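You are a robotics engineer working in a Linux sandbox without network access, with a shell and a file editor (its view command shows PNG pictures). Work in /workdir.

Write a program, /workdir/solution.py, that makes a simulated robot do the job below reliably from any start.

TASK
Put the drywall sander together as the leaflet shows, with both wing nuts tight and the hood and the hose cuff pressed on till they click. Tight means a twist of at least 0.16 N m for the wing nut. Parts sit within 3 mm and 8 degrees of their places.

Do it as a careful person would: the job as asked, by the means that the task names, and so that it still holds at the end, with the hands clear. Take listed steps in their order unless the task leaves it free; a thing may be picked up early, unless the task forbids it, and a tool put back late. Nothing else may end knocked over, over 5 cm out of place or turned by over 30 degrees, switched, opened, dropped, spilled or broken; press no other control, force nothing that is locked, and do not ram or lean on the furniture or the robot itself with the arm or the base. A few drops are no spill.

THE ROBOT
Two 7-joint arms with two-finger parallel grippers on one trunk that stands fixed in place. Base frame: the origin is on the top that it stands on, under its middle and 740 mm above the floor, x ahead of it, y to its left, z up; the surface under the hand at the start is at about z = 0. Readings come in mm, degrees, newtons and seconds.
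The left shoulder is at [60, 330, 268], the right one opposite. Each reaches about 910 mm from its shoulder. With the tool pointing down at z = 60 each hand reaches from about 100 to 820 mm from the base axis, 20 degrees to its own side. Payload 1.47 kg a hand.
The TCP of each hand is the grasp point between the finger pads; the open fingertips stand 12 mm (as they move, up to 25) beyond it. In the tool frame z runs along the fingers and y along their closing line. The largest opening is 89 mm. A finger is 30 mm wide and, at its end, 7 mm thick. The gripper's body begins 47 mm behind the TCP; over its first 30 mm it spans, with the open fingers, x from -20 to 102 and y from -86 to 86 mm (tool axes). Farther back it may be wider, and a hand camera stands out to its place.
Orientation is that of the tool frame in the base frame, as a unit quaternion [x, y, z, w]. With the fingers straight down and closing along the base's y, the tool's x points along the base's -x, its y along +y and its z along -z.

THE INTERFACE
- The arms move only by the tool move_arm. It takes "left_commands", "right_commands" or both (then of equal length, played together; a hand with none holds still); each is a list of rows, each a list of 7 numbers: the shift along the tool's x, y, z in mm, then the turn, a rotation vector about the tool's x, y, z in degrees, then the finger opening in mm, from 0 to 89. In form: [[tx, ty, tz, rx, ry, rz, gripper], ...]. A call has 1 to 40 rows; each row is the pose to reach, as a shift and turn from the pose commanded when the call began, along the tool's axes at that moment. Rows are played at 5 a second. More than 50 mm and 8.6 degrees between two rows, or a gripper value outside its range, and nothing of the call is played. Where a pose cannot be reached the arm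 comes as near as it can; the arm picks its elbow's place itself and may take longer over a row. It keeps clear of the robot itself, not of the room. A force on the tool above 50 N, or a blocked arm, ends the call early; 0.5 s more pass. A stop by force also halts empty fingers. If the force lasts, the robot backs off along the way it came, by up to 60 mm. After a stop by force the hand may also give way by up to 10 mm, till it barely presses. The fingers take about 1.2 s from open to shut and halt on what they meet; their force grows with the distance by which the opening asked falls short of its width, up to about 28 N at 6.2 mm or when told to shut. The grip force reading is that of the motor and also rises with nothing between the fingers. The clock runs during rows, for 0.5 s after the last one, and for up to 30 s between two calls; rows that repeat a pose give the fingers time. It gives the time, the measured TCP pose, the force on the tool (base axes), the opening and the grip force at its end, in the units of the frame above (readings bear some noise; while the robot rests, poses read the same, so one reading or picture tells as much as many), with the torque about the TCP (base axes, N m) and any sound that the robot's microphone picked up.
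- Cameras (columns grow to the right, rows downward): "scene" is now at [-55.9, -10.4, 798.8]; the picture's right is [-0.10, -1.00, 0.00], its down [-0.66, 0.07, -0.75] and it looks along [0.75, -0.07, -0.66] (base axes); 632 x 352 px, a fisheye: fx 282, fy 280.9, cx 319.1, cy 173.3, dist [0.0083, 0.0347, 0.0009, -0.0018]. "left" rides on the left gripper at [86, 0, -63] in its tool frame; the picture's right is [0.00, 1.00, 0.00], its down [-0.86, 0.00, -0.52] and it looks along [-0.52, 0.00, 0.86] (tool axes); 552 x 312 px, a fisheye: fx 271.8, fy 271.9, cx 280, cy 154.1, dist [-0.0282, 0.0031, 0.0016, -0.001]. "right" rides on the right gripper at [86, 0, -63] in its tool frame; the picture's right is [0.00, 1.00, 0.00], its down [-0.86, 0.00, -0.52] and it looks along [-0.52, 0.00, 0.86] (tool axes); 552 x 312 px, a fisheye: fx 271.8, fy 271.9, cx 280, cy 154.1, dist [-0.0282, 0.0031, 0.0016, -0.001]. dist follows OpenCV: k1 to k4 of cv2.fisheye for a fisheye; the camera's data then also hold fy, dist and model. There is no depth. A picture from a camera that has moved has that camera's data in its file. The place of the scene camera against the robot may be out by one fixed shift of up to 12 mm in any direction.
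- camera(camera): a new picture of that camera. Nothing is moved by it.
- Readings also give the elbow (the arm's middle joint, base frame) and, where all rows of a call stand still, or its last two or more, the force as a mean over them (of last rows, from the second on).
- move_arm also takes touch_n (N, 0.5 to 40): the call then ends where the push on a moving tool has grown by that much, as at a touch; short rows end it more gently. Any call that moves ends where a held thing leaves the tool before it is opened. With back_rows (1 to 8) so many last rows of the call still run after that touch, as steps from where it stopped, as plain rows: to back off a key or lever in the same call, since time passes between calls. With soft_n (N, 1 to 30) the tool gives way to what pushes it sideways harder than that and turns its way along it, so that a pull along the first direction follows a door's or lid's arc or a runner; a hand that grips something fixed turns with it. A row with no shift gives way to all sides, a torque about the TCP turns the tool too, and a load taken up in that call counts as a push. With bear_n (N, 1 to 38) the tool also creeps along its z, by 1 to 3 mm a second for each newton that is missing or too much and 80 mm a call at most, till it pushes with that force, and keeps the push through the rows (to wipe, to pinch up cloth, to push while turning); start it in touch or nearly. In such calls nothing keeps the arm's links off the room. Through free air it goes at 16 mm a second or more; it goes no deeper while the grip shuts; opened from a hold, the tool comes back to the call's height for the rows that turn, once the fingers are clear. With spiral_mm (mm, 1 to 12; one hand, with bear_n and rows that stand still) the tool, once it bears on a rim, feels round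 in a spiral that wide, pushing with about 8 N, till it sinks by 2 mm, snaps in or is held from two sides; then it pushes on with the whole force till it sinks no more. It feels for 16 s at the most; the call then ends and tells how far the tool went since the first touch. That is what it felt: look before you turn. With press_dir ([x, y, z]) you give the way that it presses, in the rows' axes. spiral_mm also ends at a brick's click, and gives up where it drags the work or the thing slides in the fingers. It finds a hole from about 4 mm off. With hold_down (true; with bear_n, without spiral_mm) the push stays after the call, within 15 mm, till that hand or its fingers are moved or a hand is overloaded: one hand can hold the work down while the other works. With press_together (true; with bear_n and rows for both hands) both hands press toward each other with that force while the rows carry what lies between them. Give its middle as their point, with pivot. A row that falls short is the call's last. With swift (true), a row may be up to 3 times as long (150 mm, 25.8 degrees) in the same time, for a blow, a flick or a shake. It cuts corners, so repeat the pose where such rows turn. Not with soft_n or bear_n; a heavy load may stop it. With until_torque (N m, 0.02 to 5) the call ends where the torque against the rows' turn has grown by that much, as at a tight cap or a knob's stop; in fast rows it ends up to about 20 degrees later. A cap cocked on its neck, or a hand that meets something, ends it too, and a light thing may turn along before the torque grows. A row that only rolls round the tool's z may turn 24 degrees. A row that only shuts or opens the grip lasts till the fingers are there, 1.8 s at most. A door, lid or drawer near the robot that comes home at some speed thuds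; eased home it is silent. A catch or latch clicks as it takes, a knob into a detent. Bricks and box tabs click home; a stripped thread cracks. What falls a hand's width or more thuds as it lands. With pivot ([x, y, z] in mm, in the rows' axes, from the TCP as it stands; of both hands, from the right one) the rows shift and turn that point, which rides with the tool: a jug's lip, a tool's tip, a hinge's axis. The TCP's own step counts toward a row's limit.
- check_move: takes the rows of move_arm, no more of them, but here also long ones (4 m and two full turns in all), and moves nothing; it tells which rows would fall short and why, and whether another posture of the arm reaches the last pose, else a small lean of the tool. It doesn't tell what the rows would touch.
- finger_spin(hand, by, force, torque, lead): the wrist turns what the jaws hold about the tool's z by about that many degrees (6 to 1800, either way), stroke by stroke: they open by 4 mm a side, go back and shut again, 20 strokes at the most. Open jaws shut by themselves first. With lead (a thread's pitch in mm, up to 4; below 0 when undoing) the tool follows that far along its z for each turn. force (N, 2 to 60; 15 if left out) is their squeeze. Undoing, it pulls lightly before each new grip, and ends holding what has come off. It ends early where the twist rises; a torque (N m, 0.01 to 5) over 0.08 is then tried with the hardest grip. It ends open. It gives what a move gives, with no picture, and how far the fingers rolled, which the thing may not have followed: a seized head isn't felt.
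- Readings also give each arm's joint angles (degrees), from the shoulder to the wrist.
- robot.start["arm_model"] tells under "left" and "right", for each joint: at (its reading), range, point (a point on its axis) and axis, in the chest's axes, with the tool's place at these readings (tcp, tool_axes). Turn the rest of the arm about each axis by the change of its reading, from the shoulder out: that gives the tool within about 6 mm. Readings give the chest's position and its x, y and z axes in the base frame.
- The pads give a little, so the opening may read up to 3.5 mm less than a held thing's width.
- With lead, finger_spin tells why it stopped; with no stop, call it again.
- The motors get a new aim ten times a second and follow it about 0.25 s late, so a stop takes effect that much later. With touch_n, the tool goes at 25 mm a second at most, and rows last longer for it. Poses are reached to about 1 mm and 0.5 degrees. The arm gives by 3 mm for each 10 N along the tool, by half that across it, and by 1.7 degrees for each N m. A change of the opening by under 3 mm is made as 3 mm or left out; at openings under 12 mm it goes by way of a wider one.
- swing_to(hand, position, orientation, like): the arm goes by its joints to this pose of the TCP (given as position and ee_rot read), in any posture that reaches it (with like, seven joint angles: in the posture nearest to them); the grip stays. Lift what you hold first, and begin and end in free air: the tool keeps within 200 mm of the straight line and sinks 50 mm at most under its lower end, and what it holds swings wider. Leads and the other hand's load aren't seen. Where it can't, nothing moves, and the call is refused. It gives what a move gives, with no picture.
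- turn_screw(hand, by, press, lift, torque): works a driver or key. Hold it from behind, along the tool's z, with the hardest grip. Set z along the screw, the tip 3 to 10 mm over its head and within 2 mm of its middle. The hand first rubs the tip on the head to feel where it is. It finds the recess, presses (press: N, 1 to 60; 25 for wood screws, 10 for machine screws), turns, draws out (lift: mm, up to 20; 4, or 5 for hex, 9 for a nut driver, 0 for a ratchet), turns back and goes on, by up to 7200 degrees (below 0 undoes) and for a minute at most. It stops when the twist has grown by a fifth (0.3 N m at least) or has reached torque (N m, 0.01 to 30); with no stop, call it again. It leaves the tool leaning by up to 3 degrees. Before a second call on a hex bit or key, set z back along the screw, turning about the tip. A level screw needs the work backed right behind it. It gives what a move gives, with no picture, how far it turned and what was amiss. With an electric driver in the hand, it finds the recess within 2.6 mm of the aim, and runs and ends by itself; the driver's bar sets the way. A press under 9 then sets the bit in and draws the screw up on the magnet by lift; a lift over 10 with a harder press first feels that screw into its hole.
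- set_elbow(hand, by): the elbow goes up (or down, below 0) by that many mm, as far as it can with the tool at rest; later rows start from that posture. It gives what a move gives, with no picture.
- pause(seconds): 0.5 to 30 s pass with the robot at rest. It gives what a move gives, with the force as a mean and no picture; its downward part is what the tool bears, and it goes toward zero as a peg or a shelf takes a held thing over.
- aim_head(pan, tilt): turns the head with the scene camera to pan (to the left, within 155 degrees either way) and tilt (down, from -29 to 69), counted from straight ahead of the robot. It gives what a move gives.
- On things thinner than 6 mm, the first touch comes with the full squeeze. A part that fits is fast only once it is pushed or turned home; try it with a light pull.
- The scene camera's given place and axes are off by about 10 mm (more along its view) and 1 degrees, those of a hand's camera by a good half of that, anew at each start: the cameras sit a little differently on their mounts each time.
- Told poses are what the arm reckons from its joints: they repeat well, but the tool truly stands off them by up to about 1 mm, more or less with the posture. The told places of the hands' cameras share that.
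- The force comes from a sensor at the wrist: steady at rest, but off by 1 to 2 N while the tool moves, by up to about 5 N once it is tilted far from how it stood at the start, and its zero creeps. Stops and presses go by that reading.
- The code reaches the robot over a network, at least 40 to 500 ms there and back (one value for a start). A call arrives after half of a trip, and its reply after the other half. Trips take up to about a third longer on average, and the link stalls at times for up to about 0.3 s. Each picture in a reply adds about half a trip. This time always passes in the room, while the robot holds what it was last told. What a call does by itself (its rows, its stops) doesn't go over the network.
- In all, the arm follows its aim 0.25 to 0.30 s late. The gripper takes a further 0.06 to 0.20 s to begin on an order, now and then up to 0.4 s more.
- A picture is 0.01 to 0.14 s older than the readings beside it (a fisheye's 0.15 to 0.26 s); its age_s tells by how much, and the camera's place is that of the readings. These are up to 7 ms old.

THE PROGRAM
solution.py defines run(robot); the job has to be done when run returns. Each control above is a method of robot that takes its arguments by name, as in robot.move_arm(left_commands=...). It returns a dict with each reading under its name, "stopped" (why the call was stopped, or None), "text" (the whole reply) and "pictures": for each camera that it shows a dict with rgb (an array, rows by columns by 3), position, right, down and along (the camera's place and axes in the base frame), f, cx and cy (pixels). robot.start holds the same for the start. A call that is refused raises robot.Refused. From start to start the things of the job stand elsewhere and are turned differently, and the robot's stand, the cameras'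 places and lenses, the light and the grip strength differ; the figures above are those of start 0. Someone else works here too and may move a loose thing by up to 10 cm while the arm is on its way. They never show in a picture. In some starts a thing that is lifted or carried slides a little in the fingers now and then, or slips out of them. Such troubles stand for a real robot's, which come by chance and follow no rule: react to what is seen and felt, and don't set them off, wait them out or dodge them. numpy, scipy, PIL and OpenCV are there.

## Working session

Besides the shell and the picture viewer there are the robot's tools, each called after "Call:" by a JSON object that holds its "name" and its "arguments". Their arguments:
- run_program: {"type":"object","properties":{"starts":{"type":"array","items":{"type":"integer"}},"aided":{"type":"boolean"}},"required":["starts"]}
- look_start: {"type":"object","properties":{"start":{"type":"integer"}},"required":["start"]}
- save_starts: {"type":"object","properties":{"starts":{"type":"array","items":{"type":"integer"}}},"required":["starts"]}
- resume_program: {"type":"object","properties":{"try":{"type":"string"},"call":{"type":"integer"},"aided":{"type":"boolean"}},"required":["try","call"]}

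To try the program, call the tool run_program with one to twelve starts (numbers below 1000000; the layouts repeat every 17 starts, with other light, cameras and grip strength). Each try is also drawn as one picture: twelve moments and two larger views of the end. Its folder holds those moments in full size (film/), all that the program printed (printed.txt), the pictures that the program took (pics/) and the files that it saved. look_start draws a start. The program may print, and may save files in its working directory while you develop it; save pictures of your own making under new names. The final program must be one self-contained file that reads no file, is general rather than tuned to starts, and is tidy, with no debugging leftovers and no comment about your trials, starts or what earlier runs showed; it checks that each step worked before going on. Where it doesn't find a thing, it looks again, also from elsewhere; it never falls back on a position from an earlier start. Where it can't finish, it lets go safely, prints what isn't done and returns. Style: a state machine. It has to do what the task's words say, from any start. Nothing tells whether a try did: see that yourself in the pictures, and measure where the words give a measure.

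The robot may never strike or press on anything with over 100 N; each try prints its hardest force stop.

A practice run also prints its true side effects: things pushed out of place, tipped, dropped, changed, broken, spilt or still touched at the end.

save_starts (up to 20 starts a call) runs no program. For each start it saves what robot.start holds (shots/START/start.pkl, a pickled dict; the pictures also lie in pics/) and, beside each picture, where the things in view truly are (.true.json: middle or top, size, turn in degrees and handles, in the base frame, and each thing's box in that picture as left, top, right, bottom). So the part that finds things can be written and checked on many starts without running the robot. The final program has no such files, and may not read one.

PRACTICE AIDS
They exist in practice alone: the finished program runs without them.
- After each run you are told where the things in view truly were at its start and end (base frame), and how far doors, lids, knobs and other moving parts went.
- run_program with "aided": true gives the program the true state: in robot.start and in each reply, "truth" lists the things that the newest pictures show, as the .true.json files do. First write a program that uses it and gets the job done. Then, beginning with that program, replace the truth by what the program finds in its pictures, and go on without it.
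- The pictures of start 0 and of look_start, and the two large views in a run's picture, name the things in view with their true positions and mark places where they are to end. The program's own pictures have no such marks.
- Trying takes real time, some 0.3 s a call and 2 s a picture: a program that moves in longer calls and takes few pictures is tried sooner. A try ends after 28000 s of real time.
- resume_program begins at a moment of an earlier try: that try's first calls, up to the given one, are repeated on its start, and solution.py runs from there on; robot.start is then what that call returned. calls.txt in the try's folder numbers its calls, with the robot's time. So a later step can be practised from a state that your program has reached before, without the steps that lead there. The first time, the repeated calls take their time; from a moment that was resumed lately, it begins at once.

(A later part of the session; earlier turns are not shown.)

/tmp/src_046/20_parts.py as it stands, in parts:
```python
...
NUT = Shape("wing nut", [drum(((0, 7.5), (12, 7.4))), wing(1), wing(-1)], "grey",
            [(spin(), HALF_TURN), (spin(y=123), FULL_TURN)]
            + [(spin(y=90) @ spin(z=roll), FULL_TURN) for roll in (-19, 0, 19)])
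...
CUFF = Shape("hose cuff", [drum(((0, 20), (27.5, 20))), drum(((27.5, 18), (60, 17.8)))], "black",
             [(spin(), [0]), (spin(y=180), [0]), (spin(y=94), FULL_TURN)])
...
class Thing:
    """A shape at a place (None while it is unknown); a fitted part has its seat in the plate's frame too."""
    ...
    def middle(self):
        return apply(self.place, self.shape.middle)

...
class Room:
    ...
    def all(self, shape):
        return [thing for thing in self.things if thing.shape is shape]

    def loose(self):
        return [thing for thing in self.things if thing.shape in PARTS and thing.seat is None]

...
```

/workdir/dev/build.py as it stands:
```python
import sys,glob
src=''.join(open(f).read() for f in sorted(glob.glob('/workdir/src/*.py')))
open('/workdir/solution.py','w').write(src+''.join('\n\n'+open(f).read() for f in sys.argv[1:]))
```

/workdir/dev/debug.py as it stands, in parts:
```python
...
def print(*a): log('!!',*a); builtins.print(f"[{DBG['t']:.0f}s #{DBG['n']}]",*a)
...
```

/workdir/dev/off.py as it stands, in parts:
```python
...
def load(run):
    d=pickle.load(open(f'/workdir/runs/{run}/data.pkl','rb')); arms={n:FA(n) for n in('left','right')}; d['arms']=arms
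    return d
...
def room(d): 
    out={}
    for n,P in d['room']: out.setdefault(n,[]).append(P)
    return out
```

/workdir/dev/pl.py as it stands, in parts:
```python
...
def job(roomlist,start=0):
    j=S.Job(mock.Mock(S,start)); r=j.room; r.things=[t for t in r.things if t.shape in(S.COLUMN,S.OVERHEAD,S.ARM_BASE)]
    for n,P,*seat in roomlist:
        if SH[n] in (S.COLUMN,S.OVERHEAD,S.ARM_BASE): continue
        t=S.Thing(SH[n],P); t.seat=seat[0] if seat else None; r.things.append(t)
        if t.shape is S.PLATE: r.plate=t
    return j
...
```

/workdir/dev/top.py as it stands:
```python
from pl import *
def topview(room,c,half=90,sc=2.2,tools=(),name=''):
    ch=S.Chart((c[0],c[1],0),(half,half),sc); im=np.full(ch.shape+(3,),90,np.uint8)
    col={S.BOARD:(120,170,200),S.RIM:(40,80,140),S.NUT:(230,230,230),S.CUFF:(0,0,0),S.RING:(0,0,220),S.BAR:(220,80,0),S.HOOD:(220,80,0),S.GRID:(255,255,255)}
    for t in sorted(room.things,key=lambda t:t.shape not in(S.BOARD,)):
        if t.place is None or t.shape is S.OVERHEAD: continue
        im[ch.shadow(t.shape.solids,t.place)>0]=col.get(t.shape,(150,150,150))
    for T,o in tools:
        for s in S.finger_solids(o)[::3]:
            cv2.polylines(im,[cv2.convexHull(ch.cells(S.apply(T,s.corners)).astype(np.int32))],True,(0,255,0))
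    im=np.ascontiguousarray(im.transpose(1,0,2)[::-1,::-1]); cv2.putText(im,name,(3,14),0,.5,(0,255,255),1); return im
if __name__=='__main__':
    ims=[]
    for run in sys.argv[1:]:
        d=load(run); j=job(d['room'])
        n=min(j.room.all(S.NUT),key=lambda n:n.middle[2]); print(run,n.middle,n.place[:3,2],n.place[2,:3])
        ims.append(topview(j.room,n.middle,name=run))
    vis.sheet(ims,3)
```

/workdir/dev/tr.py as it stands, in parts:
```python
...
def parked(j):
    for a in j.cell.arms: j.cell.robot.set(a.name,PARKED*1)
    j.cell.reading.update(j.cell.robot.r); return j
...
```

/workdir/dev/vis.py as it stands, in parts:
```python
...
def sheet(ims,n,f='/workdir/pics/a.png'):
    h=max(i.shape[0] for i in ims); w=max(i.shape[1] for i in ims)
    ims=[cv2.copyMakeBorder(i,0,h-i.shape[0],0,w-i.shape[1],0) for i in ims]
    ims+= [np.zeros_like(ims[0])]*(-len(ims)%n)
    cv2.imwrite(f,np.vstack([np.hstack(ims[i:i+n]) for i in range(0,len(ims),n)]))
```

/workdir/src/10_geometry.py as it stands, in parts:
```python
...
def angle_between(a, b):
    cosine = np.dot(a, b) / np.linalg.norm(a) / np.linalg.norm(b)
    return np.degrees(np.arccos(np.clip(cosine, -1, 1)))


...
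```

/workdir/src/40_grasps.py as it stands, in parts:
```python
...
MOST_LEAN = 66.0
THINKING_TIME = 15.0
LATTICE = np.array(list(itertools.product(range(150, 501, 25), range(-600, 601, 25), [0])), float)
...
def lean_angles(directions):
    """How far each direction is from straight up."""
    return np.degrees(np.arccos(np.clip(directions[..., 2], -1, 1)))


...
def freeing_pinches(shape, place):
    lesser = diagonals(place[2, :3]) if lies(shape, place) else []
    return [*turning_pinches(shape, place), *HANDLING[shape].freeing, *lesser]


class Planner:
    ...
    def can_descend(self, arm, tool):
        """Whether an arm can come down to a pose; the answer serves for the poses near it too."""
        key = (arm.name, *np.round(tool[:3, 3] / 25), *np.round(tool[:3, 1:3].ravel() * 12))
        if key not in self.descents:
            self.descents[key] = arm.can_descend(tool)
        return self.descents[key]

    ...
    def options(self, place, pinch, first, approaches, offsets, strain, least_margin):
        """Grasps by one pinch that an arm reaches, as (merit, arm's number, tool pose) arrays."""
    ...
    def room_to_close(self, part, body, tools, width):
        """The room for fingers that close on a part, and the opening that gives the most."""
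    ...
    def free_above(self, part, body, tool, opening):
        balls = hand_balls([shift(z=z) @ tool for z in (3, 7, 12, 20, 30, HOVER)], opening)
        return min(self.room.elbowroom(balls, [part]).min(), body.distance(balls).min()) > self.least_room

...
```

```bash
cd /workdir && sed -i 's/^THINKING_TIME = 15.0/THINKING_TIME = 25.0/' src/40_grasps.py && python3 dev/build.py && cat dev/t11.py && cat > dev/t23.py <<'EOF'
from tr import *
import top
ims=[]
for run,n in (('046_start16',434),('046_start3',520),('046_start2',480),('045_start16',400)):
    d=load(run); p=min(d['plans'],key=lambda p:abs(p['n']-n)); j=job(p['room']); nut=min([t for t in j.room.loose() if t.shape is NUT and t.place is not None],key=lambda t:t.middle[2]); print(run,p['n'],nut.middle,nut.place[:3,2])
    ims.append(top.topview(j.room,nut.middle+(30,0,0),half=150,sc=1.6,name=run))
vis.sheet(ims,4)
EOF
python3 dev/t23.py; grep -v "lower\|weigh\|  grip\|confirm\|take width" runs/046_start3/log.txt | cut -c1-200 | awk -F'[[s]' '$2+0>=330 && $2+0<=960' | head -90
```

```text
from top import *
from solution import *
for a in sys.argv[1:]:
    run,n=a.split(':'); d=load(run); p=min(d['plans'],key=lambda p:abs(p['n']-int(n))); j=job(p['room']); P=j.planner; R=j.cell.arms[1]
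    part=min((x for x in j.room.all(S.NUT) if x.place is not None),key=lambda n:n.middle[2]); print(a,part.middle)
    for k in range(5):
        t=time.process_time(); q=P.plan(part,R)
        if q: print('  plan',q.grasp.arm.name,q.grasp.width,round(lean_angles(-(part.place@q.grasp.tool)[:3,2])),P.least_room); break
        m=P.nudging(part)
        if m: print('  nudge',m.grasp.arm.name,m.slide); part.place=shift(*0.9*m.slide)@part.place; continue
        o=P.obstacle(part,R)
        if not o: print('  stuck'); break
        q=P.plan(o,R,part); print('  move',o.shape.name,o.middle,q.places[0][:3,3],'%.0fs'%(time.process_time()-t)); o.place=settled(o.shape,q.places[0])
046_start16 434 [ 132.4 -266.8    7.7] [ 1.   0.3 -0.1]
046_start3 538 [ 122.  -210.4    7.6] [ 0.7 -0.7  0. ]
046_start2 474 [ 178.3 -320.2    7.5] [ 1.  -0.2 -0.1]
045_start16 399 [ 132.5 -267.4    7.5] [ 1.   0.3 -0.1]
[337s c46 #205]     feel [ 179.4 -127.7   45.2] - goal [ 180.  -127.9   45. ] F [-0.7 -0.6 -0.6]
[340s c46 #207] FIT
[343s c47 #209] !!    STOP stopped in row 10 (left hand): the held thing left the tool; the commanded pose is now the measured one
[343s c47 #209] !! fit: the left arm did not arrive: stopped in row 10 (left hand): the held thing left the tool; the commanded pose is now the measured one
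[343s c47 #209] RECOVER
[352s c48 #217] SEEK [215.6 -24.9 160.1] ['wing nut [209.2 -38.9  16. ] yaw 115.3 tilt 64 err [ 0.2 -0.9 -1. ] true yaw 111.0 tilt 59']
[352s c49 #217] plan none wing nut 1s
[372s c50 #229] measured r wing nut [ 119.9 -210.5    8.7] yaw 48.8 tilt 90 err [-1.1  0.5  0.7] true yaw -145.0 tilt 85 match 0.74
[372s c53 #229] plan none wing nut 3s
[372s c53 #229] MAKE_ROOM
[397s c54 #238]        [ 358.9 -143.2   29.9] [-1.2  0.2  2. ] None
[398s c54 #239]     feel [ 358.7 -142.8   30.3] touch goal [ 358.7 -144.1   27.8] F [-1.1  0.  -0.4]
[402s c54 #241]        [ 398.9 -141.2   32.3] [-1.9 -0.1  0. ] None
[405s c54 #243]   slid rim [40.   1.9  0. ]
[452s c64 #280] surveyed; missing [] boards 2
[452s c77 #280] plan r places 3 w 21/37 lean 24 tool [-17.6  16.3  10.5] [ 257.7 -117.9   13.5] tilt 89 room 2.5 13s
[483s c78 #285]    blocked: the right arm has no posture for that pose [ 28.6 -57.9  60.1 167.   38.8  73.4 123.7] [  40.7 -168.7   94.2] [-16.   -3.7   0. ] 103
[485s c79 #288] measured r wing nut [ 121.2 -210.6    7.9] yaw 55.8 tilt 92 err [-0.8  0.4  0.9] true yaw -131.0 tilt 90 match 0.88
[485s c217 #288] plan l places 3 w 21/37 lean 18 tool [-17.7  14.7  10.5] [ 263.9 -114.1   14.3] tilt 92 room 0.8 137s
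[520s c217 #290]    blocked: the left arm has no posture for that pose [ 19.2 -35.9 -65.1 113.1 -32.3  84.9  70.8] [ 178.8 -222.4   94.7] [ 3.3 16.  -0. ] -12
[520s c217 #290]    blocked: the left arm has no posture for that pose [ 19.2 -35.9 -65.1 113.1 -32.3  84.9  70.8] [ 179.4 -202.    94.7] [-2.4 16.2  0. ] 8
[520s c217 #290]    blocked: the left arm has no posture for that pose [ 19.2 -35.9 -65.1 113.1 -32.3  84.9  70.8] [ 173.  -182.6   94.7] [-7.8 14.4  0. ] 28
[520s c217 #290]    blocked: the left arm has no posture for that pose [ 19.2 -35.9 -65.1 113.1 -32.3  84.9  70.8] [ 160.3 -166.6   94.7] [-12.2  10.8   0. ] 48
[520s c217 #290]    blocked: the left arm has no posture for that pose [ 19.2 -35.9 -65.1 113.1 -32.3  84.9  70.8] [ 142.9 -155.9   94.7] [-15.2   6.    0. ] 68
[520s c218 #290] !! measure: the left arm reaches none of the poses asked
[520s c218 #290] RECOVER
[520s c353 #290] plan r places 3 w 21/37 lean 24 tool [-17.6  16.6  10.5] [ 257.8 -117.8   14.3] tilt 92 room 0.8 136s
[520s c355 #291]    check: (row 38: the arm would meet the robot's body; short by 18.0 mm and 7.0 degrees; another posture of the arm reaches the last pose)
[567s c357 #301] measured r wing nut [ 121.2 -210.3    7.4] yaw 51.0 tilt 91 err [-0.8  0.7  0.4] true yaw -131.0 tilt 90 match 0.94
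[567s c371 #301] plan l places 3 w 21/37 lean 18 tool [-18.2  14.1  10.5] [ 275.6 -120.3   13.6] tilt 91 room 2.5 14s
[589s c372 #303]    blocked: the left arm has no posture for that pose [ 19.1 -35.8 -65.1 113.1 -32.3  84.8  70.7] [ 171.3 -241.1   94.2] [ 8.6 13.9 -0. ] -32
[589s c372 #303]    blocked: the left arm has no posture for that pose [ 19.1 -35.8 -65.1 113.1 -32.3  84.8  70.7] [ 178.8 -222.1   94.2] [ 3.3 16.  -0. ] -12
[589s c372 #303]    blocked: the left arm has no posture for that pose [ 19.1 -35.8 -65.1 113.1 -32.3  84.8  70.7] [ 179.3 -201.7   94.2] [-2.4 16.2  0. ] 8
[589s c372 #303]    blocked: the left arm has no posture for that pose [ 19.1 -35.8 -65.1 113.1 -32.3  84.8  70.7] [ 172.9 -182.3   94.2] [-7.8 14.4  0. ] 28
[589s c372 #303]    blocked: the left arm has no posture for that pose [ 19.1 -35.8 -65.1 113.1 -32.3  84.8  70.7] [ 160.2 -166.3   94.2] [-12.2  10.8   0. ] 48
[589s c372 #303] !! measure: the left arm reaches none of the poses asked
[589s c372 #303] RECOVER
[623s c384 #335] surveyed; missing [] boards 2
[623s c401 #335] plan r places 3 w 32/48 lean 24 tool [-21.2   3.6  12.6] [ 266.9 -133.7   13.5] tilt 90 room 2.5 18s
[668s c403 #349] measured r wing nut [243.2 -34.9  13.4] yaw 170.3 tilt 91 err [ 0.2  0.1 -0.6] true yaw 93.0 tilt 89 match 0.88
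[668s c419 #349] plan r places 3 w 32/48 lean 18 tool [-22.1   6.9  11. ] [ 266.  -133.8   13.6] tilt 91 room 2.5 16s
[668s c419 #349] PICK
[693s c419 #354]     feel [239.7 -32.7  36. ] - goal [239.9 -32.9  36.2] F [0.3 0.2 0.7]
[696s c419 #356] RESTAGE
[707s c420 #363]    blocked: the right arm has no posture for that pose [ 49.8  -5.5  -3.8 148.1  -0.7  55.5  -0.6] [ 225.2 -166.   100.1] [ 12.  -11.1   0. ] -133
[707s c420 #363]    blocked: the right arm has no posture for that pose [ 49.8  -5.5  -3.8 148.1  -0.7  55.5  -0.6] [ 212.8 -149.8  100.1] [  7.5 -14.5   0. ] -153
[707s c420 #363]    blocked: the right arm has no posture for that pose [ 49.8  -5.5  -3.8 148.1  -0.7  55.5  -0.6] [ 242.3 -177.1  100.1] [15.1 -6.3  0. ] -113
[707s c420 #363]    blocked: the right arm has no posture for that pose [ 49.8  -5.5  -3.8 148.1  -0.7  55.5  -0.6] [ 206.8 -130.2  100.1] [  2.  -16.2   0. ] -173
[707s c420 #363]    blocked: the right arm has no posture for that pose [ 49.8  -5.5  -3.8 148.1  -0.7  55.5  -0.6] [ 262.2 -181.7  100.1] [16.3 -0.8  0. ] -93
[733s c422 #376] measured l wing nut [ 266.6 -123.1   13.5] yaw -174.4 tilt 90 err [-0.4 -0.1  0.5] true yaw -173.0 tilt 90 match 0.71
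[733s c426 #376] plan l places 3 w 38/54 lean 0 tool [-16.3   4.6  14. ] [314.8 -91.4   9.3] tilt 26 room 2.5 4s
[733s c426 #376] PICK
[759s c427 #386]     feel [ 266.8 -120.    27.8] touch goal [ 266.3 -119.6   22.3] F [-1.6  0.7 -0.1]
[763s c427 #389] RESTAGE
[793s c430 #403] measured l wing nut [314.2 -95.3  16.5] yaw -75.8 tilt 0 err [ 0.2 -0.3 -0.5] true yaw -76.0 tilt 0 match 0.68
[793s c431 #403] plan l seats 30 w 3/19 lean 0 tool [ 0.  0. 39.] room 2.5 1s
[793s c431 #403] PICK
[793s c431 #403]    blocked: the left arm has no posture for that pose [116.   14.5 -56.7 126.7  16.8  46.2  12.6] [254.5 207.7 203.9] [-14.6 -20.1   0. ] 144
[793s c431 #403]    blocked: the left arm has no posture for that pose [116.   14.5 -56.7 126.7  16.8  46.2  12.6] [264.9 217.8 203.9] [-20.6 -13.9   0. ] 124
[793s c431 #403]    blocked: the left arm has no posture for that pose [116.   14.5 -56.7 126.7  16.8  46.2  12.6] [248.2 194.6 203.9] [ -6.8 -23.9   0. ] 164
[807s c431 #414] plate l plate [291.7 182.8  17. ] yaw 68.8 tilt 0 err [-0.3 -0.2  0. ] true yaw 69.0 tilt 0 match 0.55
[813s c432 #418] !! pick: the wing nut has been moved
[813s c432 #418] RECOVER
[815s c433 #419] plan r seats 20 w 3/19 lean 0 tool [ 0.  0. 39.] room 2.5 1s
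[834s c435 #433] SEEK [314.2 -95.3  16.5] ['wing nut [ 233.6 -102.6   16.5] yaw 103.1 tilt 0 err [-0.4  1.4 -0.5] true yaw -77.0 tilt 0']
[841s c436 #439] measured r wing nut [ 234.1 -103.1   16.5] yaw 102.7 tilt 0 err [ 0.1  0.9 -0.5] true yaw -77.0 tilt 0 match 0.92
[841s c437 #439] plan r seats 20 w 3/19 lean 0 tool [ 0.  0. 39.] room 2.5 1s
[841s c437 #439] PICK
[848s c438 #445] plate r plate [291.9 183.3  17. ] yaw 68.7 tilt 0 err [-0.1  0.3  0. ] true yaw 69.0 tilt 0 match 0.77
[858s c438 #450]     feel [ 233.8 -102.9   45.2] - goal [ 234.1 -103.1   45. ] F [ 0.  -0.2 -0.2]
[861s c438 #452] FIT
[870s c438 #457]   ledge -0.1
[877s c438 #461]   inserted, depth 4.2
[877s c438 #461] SCREW
```

View /workdir/pics/a.png

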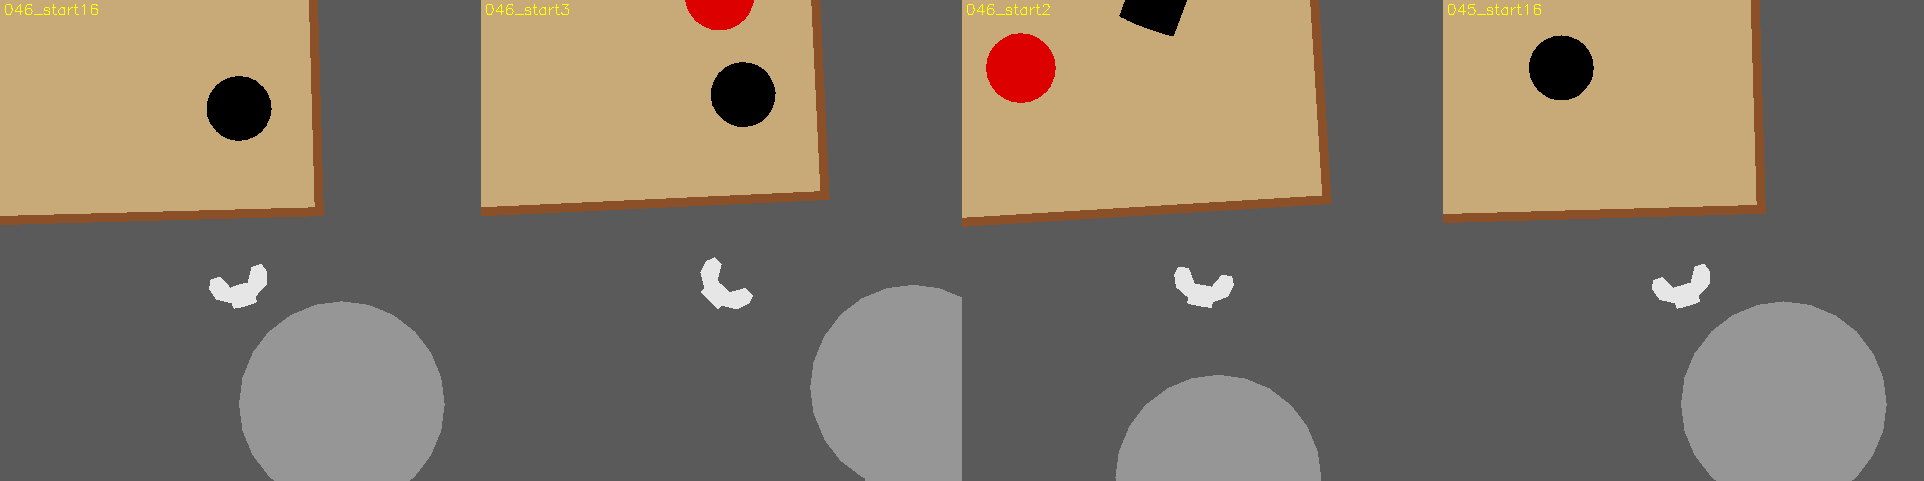

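```bash
cd /workdir && for r in 042_start16 044_start16 045_start16; do echo $r; grep -h "^.*plan [lr] pl\|!!\|take width\|slid\|measured" runs/$r/log.txt | cut -c1-150 | grep -v "bar\|w 26" | tail -14; done; cat > dev/t24.py <<'EOF'
from tr import *
d=load('046_start16'); p=min(d['plans'],key=lambda p:abs(p['n']-479)); j=parked(job(p['room'])); P=j.planner
nut=min([t for t in j.room.loose() if t.shape is NUT and t.place is not None],key=lambda t:t.middle[2]); print(nut.middle,nut.place[:3,:3].T)
R=j.cell.arms[1]; P.favourite=R; P.least_room=.8
for rm in (0,1):
  if rm: j.room.all(CUFF)[0].place=None
  for pn in freeing_pinches(NUT,nut.place):
    if abs(nut.place[2,:3]@pn[1])>=.45: continue
    P.deadline=time.process_time()+30
    offsets=list(itertools.product(range(-12,13,2),np.arange(2,13,1.5)))
    now=nut.place[2,:3]; strain=lambda hands:np.array([angle_between(h,now) for h in hands])
    m,a,t=P.options(nut.place,pn,-now,np.arange(-60,61,6),offsets,strain,1.9); w=float(np.ptp(pn[0]@pn[1]))
    s=f'cuff gone {rm} w {w:.0f} closing {nut.place[:3,:3]@pn[1]} options {len(m)}'
    if len(m):
        room,op=P.room_to_close(nut,Thing(NUT,nut.place),nut.place@t,w); ok=room>.8
        s+=f' leans {sorted(set(lean_angles(-(nut.place@t)[:,:3,2]).round()))} roomy {ok.sum()}'
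        cd=[(i,P.can_descend(P.arms[a[i]],nut.place@t[i])) for i in np.flatnonzero(ok)]; cd=[i for i,c in cd if c]
        s+=f' descend {len(cd)} free {sum(P.free_above(nut,Thing(NUT,nut.place),nut.place@t[i],op[i]) for i in cd)} {sorted(set((int(a[i]),int(lean_angles(-(nut.place@t[i])[:3,2]))) for i in cd))}'
    print(s)
EOF
export OMP_NUM_THREADS=1; python3 dev/t24.py
```

```text
042_start16
[552s c112 #327]   slid, expect [ 110.5 -245.5    7.6]
[565s c113 #339] measured r wing nut [ 121.9 -251.3    7.5] yaw -84.4 tilt 94 err [-0.1 -0.3  0.5] true yaw 108.0 tilt 90 match 0.92
[565s c129 #339] plan r slide [-73.6  42.5   0. ] (array([-39.4,   6.9,   0. ]), np.float64(-10.000000000000014)) 16s
[598s c129 #346]   slid, expect [  47.8 -209.     7.5]
[620s c133 #368] measured r wing nut [ 120.4 -250.3    8.5] yaw -82.4 tilt 93 err [ 0.4 -0.3  1.5] true yaw 107.0 tilt 90 match 0.78
[620s c151 #368] plan r slide [-73.6  42.5   0. ] (array([-39.4,   6.9,   0. ]), np.float64(169.99999999999997)) 19s
[662s c152 #380]   slid, expect [ 106.5 -243.1    8.5]
[662s c152 #380] !! slide: the wing nut does not come to stand as it should
[664s c153 #381] plan r places 3 w 21/32 lean 36 tool [-19.6 -10.   10.5] [ 196.1 -114.2   15.1] tilt 93 room 2.5 2s
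[678s c154 #389] measured r wing nut [ 112.7 -250.     7.5] yaw 111.1 tilt 93 err [-0.3 -1.   0.5] true yaw -78.0 tilt 90 match 0.82
[678s c156 #389] plan r places 3 w 21/28 lean 36 tool [-18.1  18.4  10.4] [ 197.7 -111.2   14. ] tilt 93 room 2.5 2s
[688s c157 #396] !! pick: no clear way for the right arm
[688s c157 #396] !! not done: wing nut, wing nut
[697s c157 #399] !! cpu 157 swings 23 slid slid slid slid slid slid slid slid slid
044_start16
[114s c14 #79] measured r wing nut [ 131.1 -266.1    9.1] yaw -68.9 tilt 86 err [-0.9 -0.1  0.1] true yaw 131.0 tilt 80 match 0.74
[144s c15 #93]   slid [40.   1.3  0. ]
[224s c32 #147] measured r wing nut [ 133.2 -267.5    7.4] yaw -75.1 tilt 91 err [ 0.2 -0.5  0.4] true yaw 108.0 tilt 90 match 0.83
[224s c34 #147] !! make_room: no way to take the wing nut
[237s c38 #154] measured r wing nut [ 133.1 -267.6    7.5] yaw -72.0 tilt 90 err [ 0.1 -0.6  0.5] true yaw 108.0 tilt 90 match 0.82
[237s c41 #154] !! make_room: no way to take the wing nut
[249s c45 #161] measured r wing nut [ 133.1 -267.6    7.4] yaw -75.1 tilt 91 err [ 0.1 -0.6  0.4] true yaw 108.0 tilt 90 match 0.85
[249s c47 #161] !! make_room: no way to take the wing nut
[260s c51 #168] measured r wing nut [ 132.9 -267.5    7.6] yaw -68.9 tilt 89 err [-0.1 -0.5  0.6] true yaw 108.0 tilt 90 match 0.86
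[260s c53 #168] !! make_room: no way to take the wing nut
[260s c53 #168] !! not done: wing nut, wing nut
[270s c54 #171] !! cpu 54 swings 13 slid
045_start16
[798s c215 #406]   take width 34.9
[822s c220 #422] measured r wing nut [ 132.6 -267.6    7.5] yaw -72.7 tilt 90 err [-0.4 -0.6  0.5] true yaw 107.0 tilt 90 match 0.85
[845s c226 #441] !! make_room: no clear way for the left arm
[867s c230 #450] measured r wing nut [ 132.6 -267.2    7.4] yaw -75.6 tilt 91 err [-0.4 -0.2  0.4] true yaw 107.0 tilt 90 match 0.82
[889s c237 #468] !! make_room: no clear way for the left arm
[894s c242 #469] plan l places 2 w 32/48 lean 60 tool [-19.5   1.8  21.8] [ 234.4 -144.5   13.6] tilt 91 room 2.5 5s
[912s c244 #480] measured l wing nut [ 133.1 -267.4    7.4] yaw -75.4 tilt 90 err [ 0.1 -0.4  0.4] true yaw 107.0 tilt 90 match 0.79
[912s c253 #480] plan l places 3 w 35/51 lean 54 tool [-22.2  -0.   20.7] [ 281.1 -246.6   13.4] tilt 90 room 2.5 10s
[928s c254 #486] !! pick: no clear way for the left arm
[930s c263 #487] plan l places 2 w 32/48 lean 60 tool [-18.7   3.1  20.3] [ 235.1 -146.3   13.4] tilt 90 room 0.8 9s
[944s c264 #494] measured l wing nut [ 132.6 -266.9    7.5] yaw -114.2 tilt 98 err [-0.4  0.1  0.5] true yaw 107.0 tilt 90 match 0.85
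[944s c277 #494] plan l places 3 w 32/48 lean 60 tool [-19.8   2.1  18. ] [ 235.4 -146.7   14.9] tilt 98 room 0.8 13s
[970s c278 #514] !! pick: no clear way for the left arm
[970s c278 #514] !! not done: wing nut, wing nut, dust grid, hood, suction ring, hose cuff
[ 132.3 -267.6    7.4] [[ 0.1 -0.2 -1. ]
 [-0.3  0.9 -0.2]
 [ 1.   0.3 -0. ]]
cuff gone 0 w 21 closing [ 1.   0.3 -0. ] options 0
cuff gone 0 w 38 closing [-0.3  1.  -0. ] options 7 leans [np.float64(18.0), np.float64(24.0), np.float64(30.0), np.float64(36.0)] roomy 0 descend 0 free 0 []
cuff gone 0 w 21 closing [ 1.   0.3 -0. ] options 0
cuff gone 0 w 21 closing [ 1.   0.3 -0. ] options 0
cuff gone 0 w 35 closing [-0.3  0.9 -0.2] options 0
cuff gone 0 w 32 closing [ 0.9 -0.5 -0. ] options 89 leans [np.float64(18.0), np.float64(24.0), np.float64(30.0), np.float64(36.0), np.float64(42.0), np.float64(48.0), np.float64(54.0), np.float64(60.0)] roomy 46 descend 4 free 4 [(1, 36)]
cuff gone 0 w 32 closing [ 0.5  0.9 -0. ] options 0
cuff gone 1 w 21 closing [ 1.   0.3 -0. ] options 0
cuff gone 1 w 38 closing [-0.3  1.  -0. ] options 7 leans [np.float64(18.0), np.float64(24.0), np.float64(30.0), np.float64(36.0)] roomy 7 descend 0 free 0 []
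cuff gone 1 w 21 closing [ 1.   0.3 -0. ] options 0
cuff gone 1 w 21 closing [ 1.   0.3 -0. ] options 0
cuff gone 1 w 35 closing [-0.3  0.9 -0.2] options 0
cuff gone 1 w 32 closing [ 0.9 -0.5 -0. ] options 89 leans [np.float64(18.0), np.float64(24.0), np.float64(30.0), np.float64(36.0), np.float64(42.0), np.float64(48.0), np.float64(54.0), np.float64(60.0)] roomy 57 descend 4 free 4 [(1, 36)]
cuff gone 1 w 32 closing [ 0.5  0.9 -0. ] options 0
```

```bash
cd /workdir; wc -l src/*; ls dev; ls runs | tail -15
```

```text
   181 src/10_geometry.py
   158 src/20_parts.py
   464 src/25_vision.py
   464 src/30_arms.py
   488 src/40_grasps.py
   204 src/50_eyes.py
   285 src/60_hands.py
   216 src/70_job.py
  2460 total
a.py
b.py
build.py
cal0.py
cal_r.npy
collect.py
debug.py
ds.py
e1.py
e46.py
e46b.py
e47.py
e47b.py
ed.py
hand.py
hard.py
hard2.py
hard3.py
keep.py
keep2.py
keep3.py
keep4.py
keep5.py
kin0.py
lib0.py
mock.py
off.py
pl.py
pp.py
r1.py
r2.py
rolls.py
s0.py
s1.py
s2.py
s3.py
s4.py
s5.py
s6.py
show.py
t1.py
t10.py
t11.py
t12.py
t13.py
t14.py
t2.py
t20.py
t21.py
t22.py
t23.py
t24.py
t3.py
t4.py
t5.py
t6.py
t7.py
t8.py
t9.py
top.py
top2.py
tr.py
v1.py
v2.py
v3.py
v4.py
vis.py
x1.py
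x2.py
x3.py
x4.py
x5.py
x6.py
x7.py
x8.py
x9.py
x_keep.py
x_nut.py
xlib.py
y1.py
y2.py
045_start13
045_start16
045_start4
045_start5
045_start6
045_start8
046_start10
046_start14
046_start15
046_start16
046_start2
046_start25
046_start3
046_start30
046_start7
```

```bash
cd /workdir; cat src/70_job.py
```

```text
# ---------------------------------------------------------------- the job

STEPS = (BAR, BAR, NUT, NUT, GRID, HOOD, RING, CUFF)
MOST_SETBACKS, MOST_RESTAGINGS = 9, 8


class State(enum.Enum):
    SURVEY = enum.auto()
    PLACE_PLATE = enum.auto()
    CHOOSE = enum.auto()
    MEASURE = enum.auto()
    PLAN = enum.auto()
    PICK = enum.auto()
    RESTAGE = enum.auto()
    MAKE_ROOM = enum.auto()
    FIT = enum.auto()
    SCREW = enum.auto()
    PRESS = enum.auto()
    ADVANCE = enum.auto()
    RECOVER = enum.auto()
    FINISH = enum.auto()


class Job:
    """The state machine: each state is a method that does its work and names the next state."""

    def __init__(self, robot):
        self.cell = Cell(robot)
        self.room = self.cell.room
        self.eyes, self.planner = Eyes(self.cell), Planner(self.cell)
        self.hands = {arm: Hand(arm) for arm in self.cell.arms}
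        self.step = self.setbacks = self.restagings = self.clicks = 0
        self.part = self.arm = self.move = self.blocked = None
        self.surveyed = self.board_drawn = False
        self.measured_by = []
        self.troubles = collections.Counter()

    @property
    def hand(self):
        return self.hands[self.arm]

    def run(self):
        state = State.SURVEY
        while state is not None:
            try:
                state = getattr(self, state.name.lower())()
            except Exception as trouble:
                state = self.after_setback(state, trouble)

    def after_setback(self, state, trouble):
        print(f"{state.name.lower()}: {trouble}")
        self.setbacks += 1
        self.troubles[self.part] += 1
        if state is State.FINISH:
            return None
        return State.RECOVER if self.setbacks <= MOST_SETBACKS else State.FINISH

    def survey(self):
        for arm in self.cell.arms:
            arm.draw_back()
        self.surveyed = False
        self.eyes.survey(scatter=40 if self.setbacks else 0)
        self.surveyed = True
        return State.PLACE_PLATE

    def place_plate(self):
        """Slides the plate a little if a stud stands where no arm can work on it."""
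        move = self.planner.placing_plate() if STEPS[self.step] in (BAR, NUT) else None
        if move:
            self.eyes.measure_plate(move.grasp.arm)
            self.hands[move.grasp.arm].slide_plate(move)
            self.eyes.measure_plate(move.grasp.arm)
            if gap(self.room.plate.place, move.places[0])[0] > 10:
                raise Setback("the plate did not slide to its place")
        return State.CHOOSE

    def choose(self):
        """Picks the part for the step: of two alike, the one that gave less trouble and lies more freely."""
        shape = STEPS[self.step]
        parts = [part for part in self.room.loose() if part.shape is shape and part.place is not None]
        if not parts:
            self.surveyed = False
            raise Setback(f"no {shape.name} was found")
        return self.turn_to(min(parts, key=lambda part: (self.troubles[part], -self.room.space_round(part))))

    def turn_to(self, part, blocked=None):
        self.part, self.blocked, self.measured_by = part, blocked, []
        self.arm = min(self.cell.arms, key=lambda arm: np.linalg.norm(arm.chain.shoulder - part.middle))
        return State.PLAN

    def measure(self):
        self.measured_by.append(self.arm)
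        try:
            self.eyes.measure(self.arm, self.part)
        except Blocked:
            if self.arm.other in self.measured_by:
                raise
            self.arm = self.arm.other
            return State.MEASURE
        return State.PLAN

    def plan(self):
        self.move = self.planner.plan(self.part, self.arm, self.blocked)
        if self.move:
            self.arm = self.move.grasp.arm
        elif self.measured_by:
            return State.MAKE_ROOM
        return State.PICK if self.arm in self.measured_by else State.MEASURE

    def make_room(self):
        """Frees a part that cannot be taken: draws the board aside a little, nudges the part, or moves a neighbour."""
        part, planner = self.part, self.planner
        rim = None if self.board_drawn else planner.rim_beside(part)
        move = rim and planner.sliding(rim, part)
        if move:
            self.hands[move.grasp.arm].slide(rim, move)
            self.board_drawn = True
            return State.SURVEY
        move = planner.nudging(part)
        if move:
            self.hands[move.grasp.arm].slide(part, move)
            return self.after_restaging()
        obstacle = None if self.blocked else planner.obstacle(part, self.arm)
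        if obstacle is None:
            raise Setback(f"no way to take the {part.shape.name}")
        return self.turn_to(obstacle, blocked=part)

    def pick(self):
        grasp, part = self.move.grasp, self.part
        if self.move.seats:
            self.eyes.measure_plate(self.arm)
        tool = part.place @ grasp.tool
        self.planner.spurned.append(tool)
        self.hand.approach(tool, grasp.opening)
        self.eyes.confirm(self.arm, part)
        self.hand.take(part, grasp)
        self.planner.spurned.pop()
        return State.FIT if self.move.seats else State.RESTAGE

    def restage(self):
        """Puts the part down so that it can be taken for fitting."""
        self.hand.put_down(self.move.places)
        return self.after_restaging()

    def after_restaging(self):
        self.restagings += 1
        if self.restagings > MOST_RESTAGINGS:
            raise Setback(f"the {self.part.shape.name} does not come to stand as it should")
        self.measured_by = []
        return State.CHOOSE if self.blocked else State.MEASURE

    def fit(self):
        self.clicks = self.cell.clicks
        self.part.seat = self.hand.insert(self.move.seats)
        self.room.move_plate(self.room.plate.place)
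        if self.part.shape is NUT:
            return State.SCREW
        if FITS[self.part.shape].pusher is not None:
            return State.PRESS
        self.hand.let_go(4)
        return State.ADVANCE

    def screw(self):
        """A nut counts as fitted only once it is down and tight."""
        seat, self.part.seat, self.arm.load = self.part.seat, None, None
        if self.hand.screw_down() < NUT_TRAVEL - 2.5:
            raise Setback("the wing nut got tight before it was down")
        self.part.seat = seat
        return State.ADVANCE

    def press(self):
        place = self.hand.let_go(4)
        if self.cell.clicks == self.clicks and not self.hand.press_on(self.part, place):
            self.part.seat = None
            raise Setback(f"the {self.part.shape.name} did not click")
        return State.ADVANCE

    def advance(self):
        self.hand.withdraw()
        self.step += 1
        self.setbacks = self.restagings = 0
        return State.CHOOSE if self.step < len(STEPS) else State.FINISH

    def set_down_load(self, hand):
        """Puts a part that is still held on a free spot; looks for one that has slipped out."""
        arm, load = hand.arm, hand.arm.load
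        if hand.holds():
            hand.put_down(self.planner.places_for(arm))
        else:
            arm.load = None
            self.eyes.seek(arm, arm.tool[:3, 3])
            self.surveyed &= load.part.place is not None

    def recover(self):
        for hand in self.hands.values():
            hand.withdraw()
            if hand.arm.load:
                self.set_down_load(hand)
        return State.PLACE_PLATE if self.surveyed and self.setbacks % 3 else State.SURVEY

    def finish(self):
        """Leaves the hands empty and clear, and tells what is not done."""
        if self.step < len(STEPS):
            print("not done:", ", ".join(shape.name for shape in STEPS[self.step:]))
        else:
            print("the sander is assembled")
        for hand in self.hands.values():
            hand.withdraw()
            if hand.holds():
                self.set_down_load(hand)
            with contextlib.suppress(Setback):
                hand.arm.park()


def run(robot):
    Job(robot).run()
```

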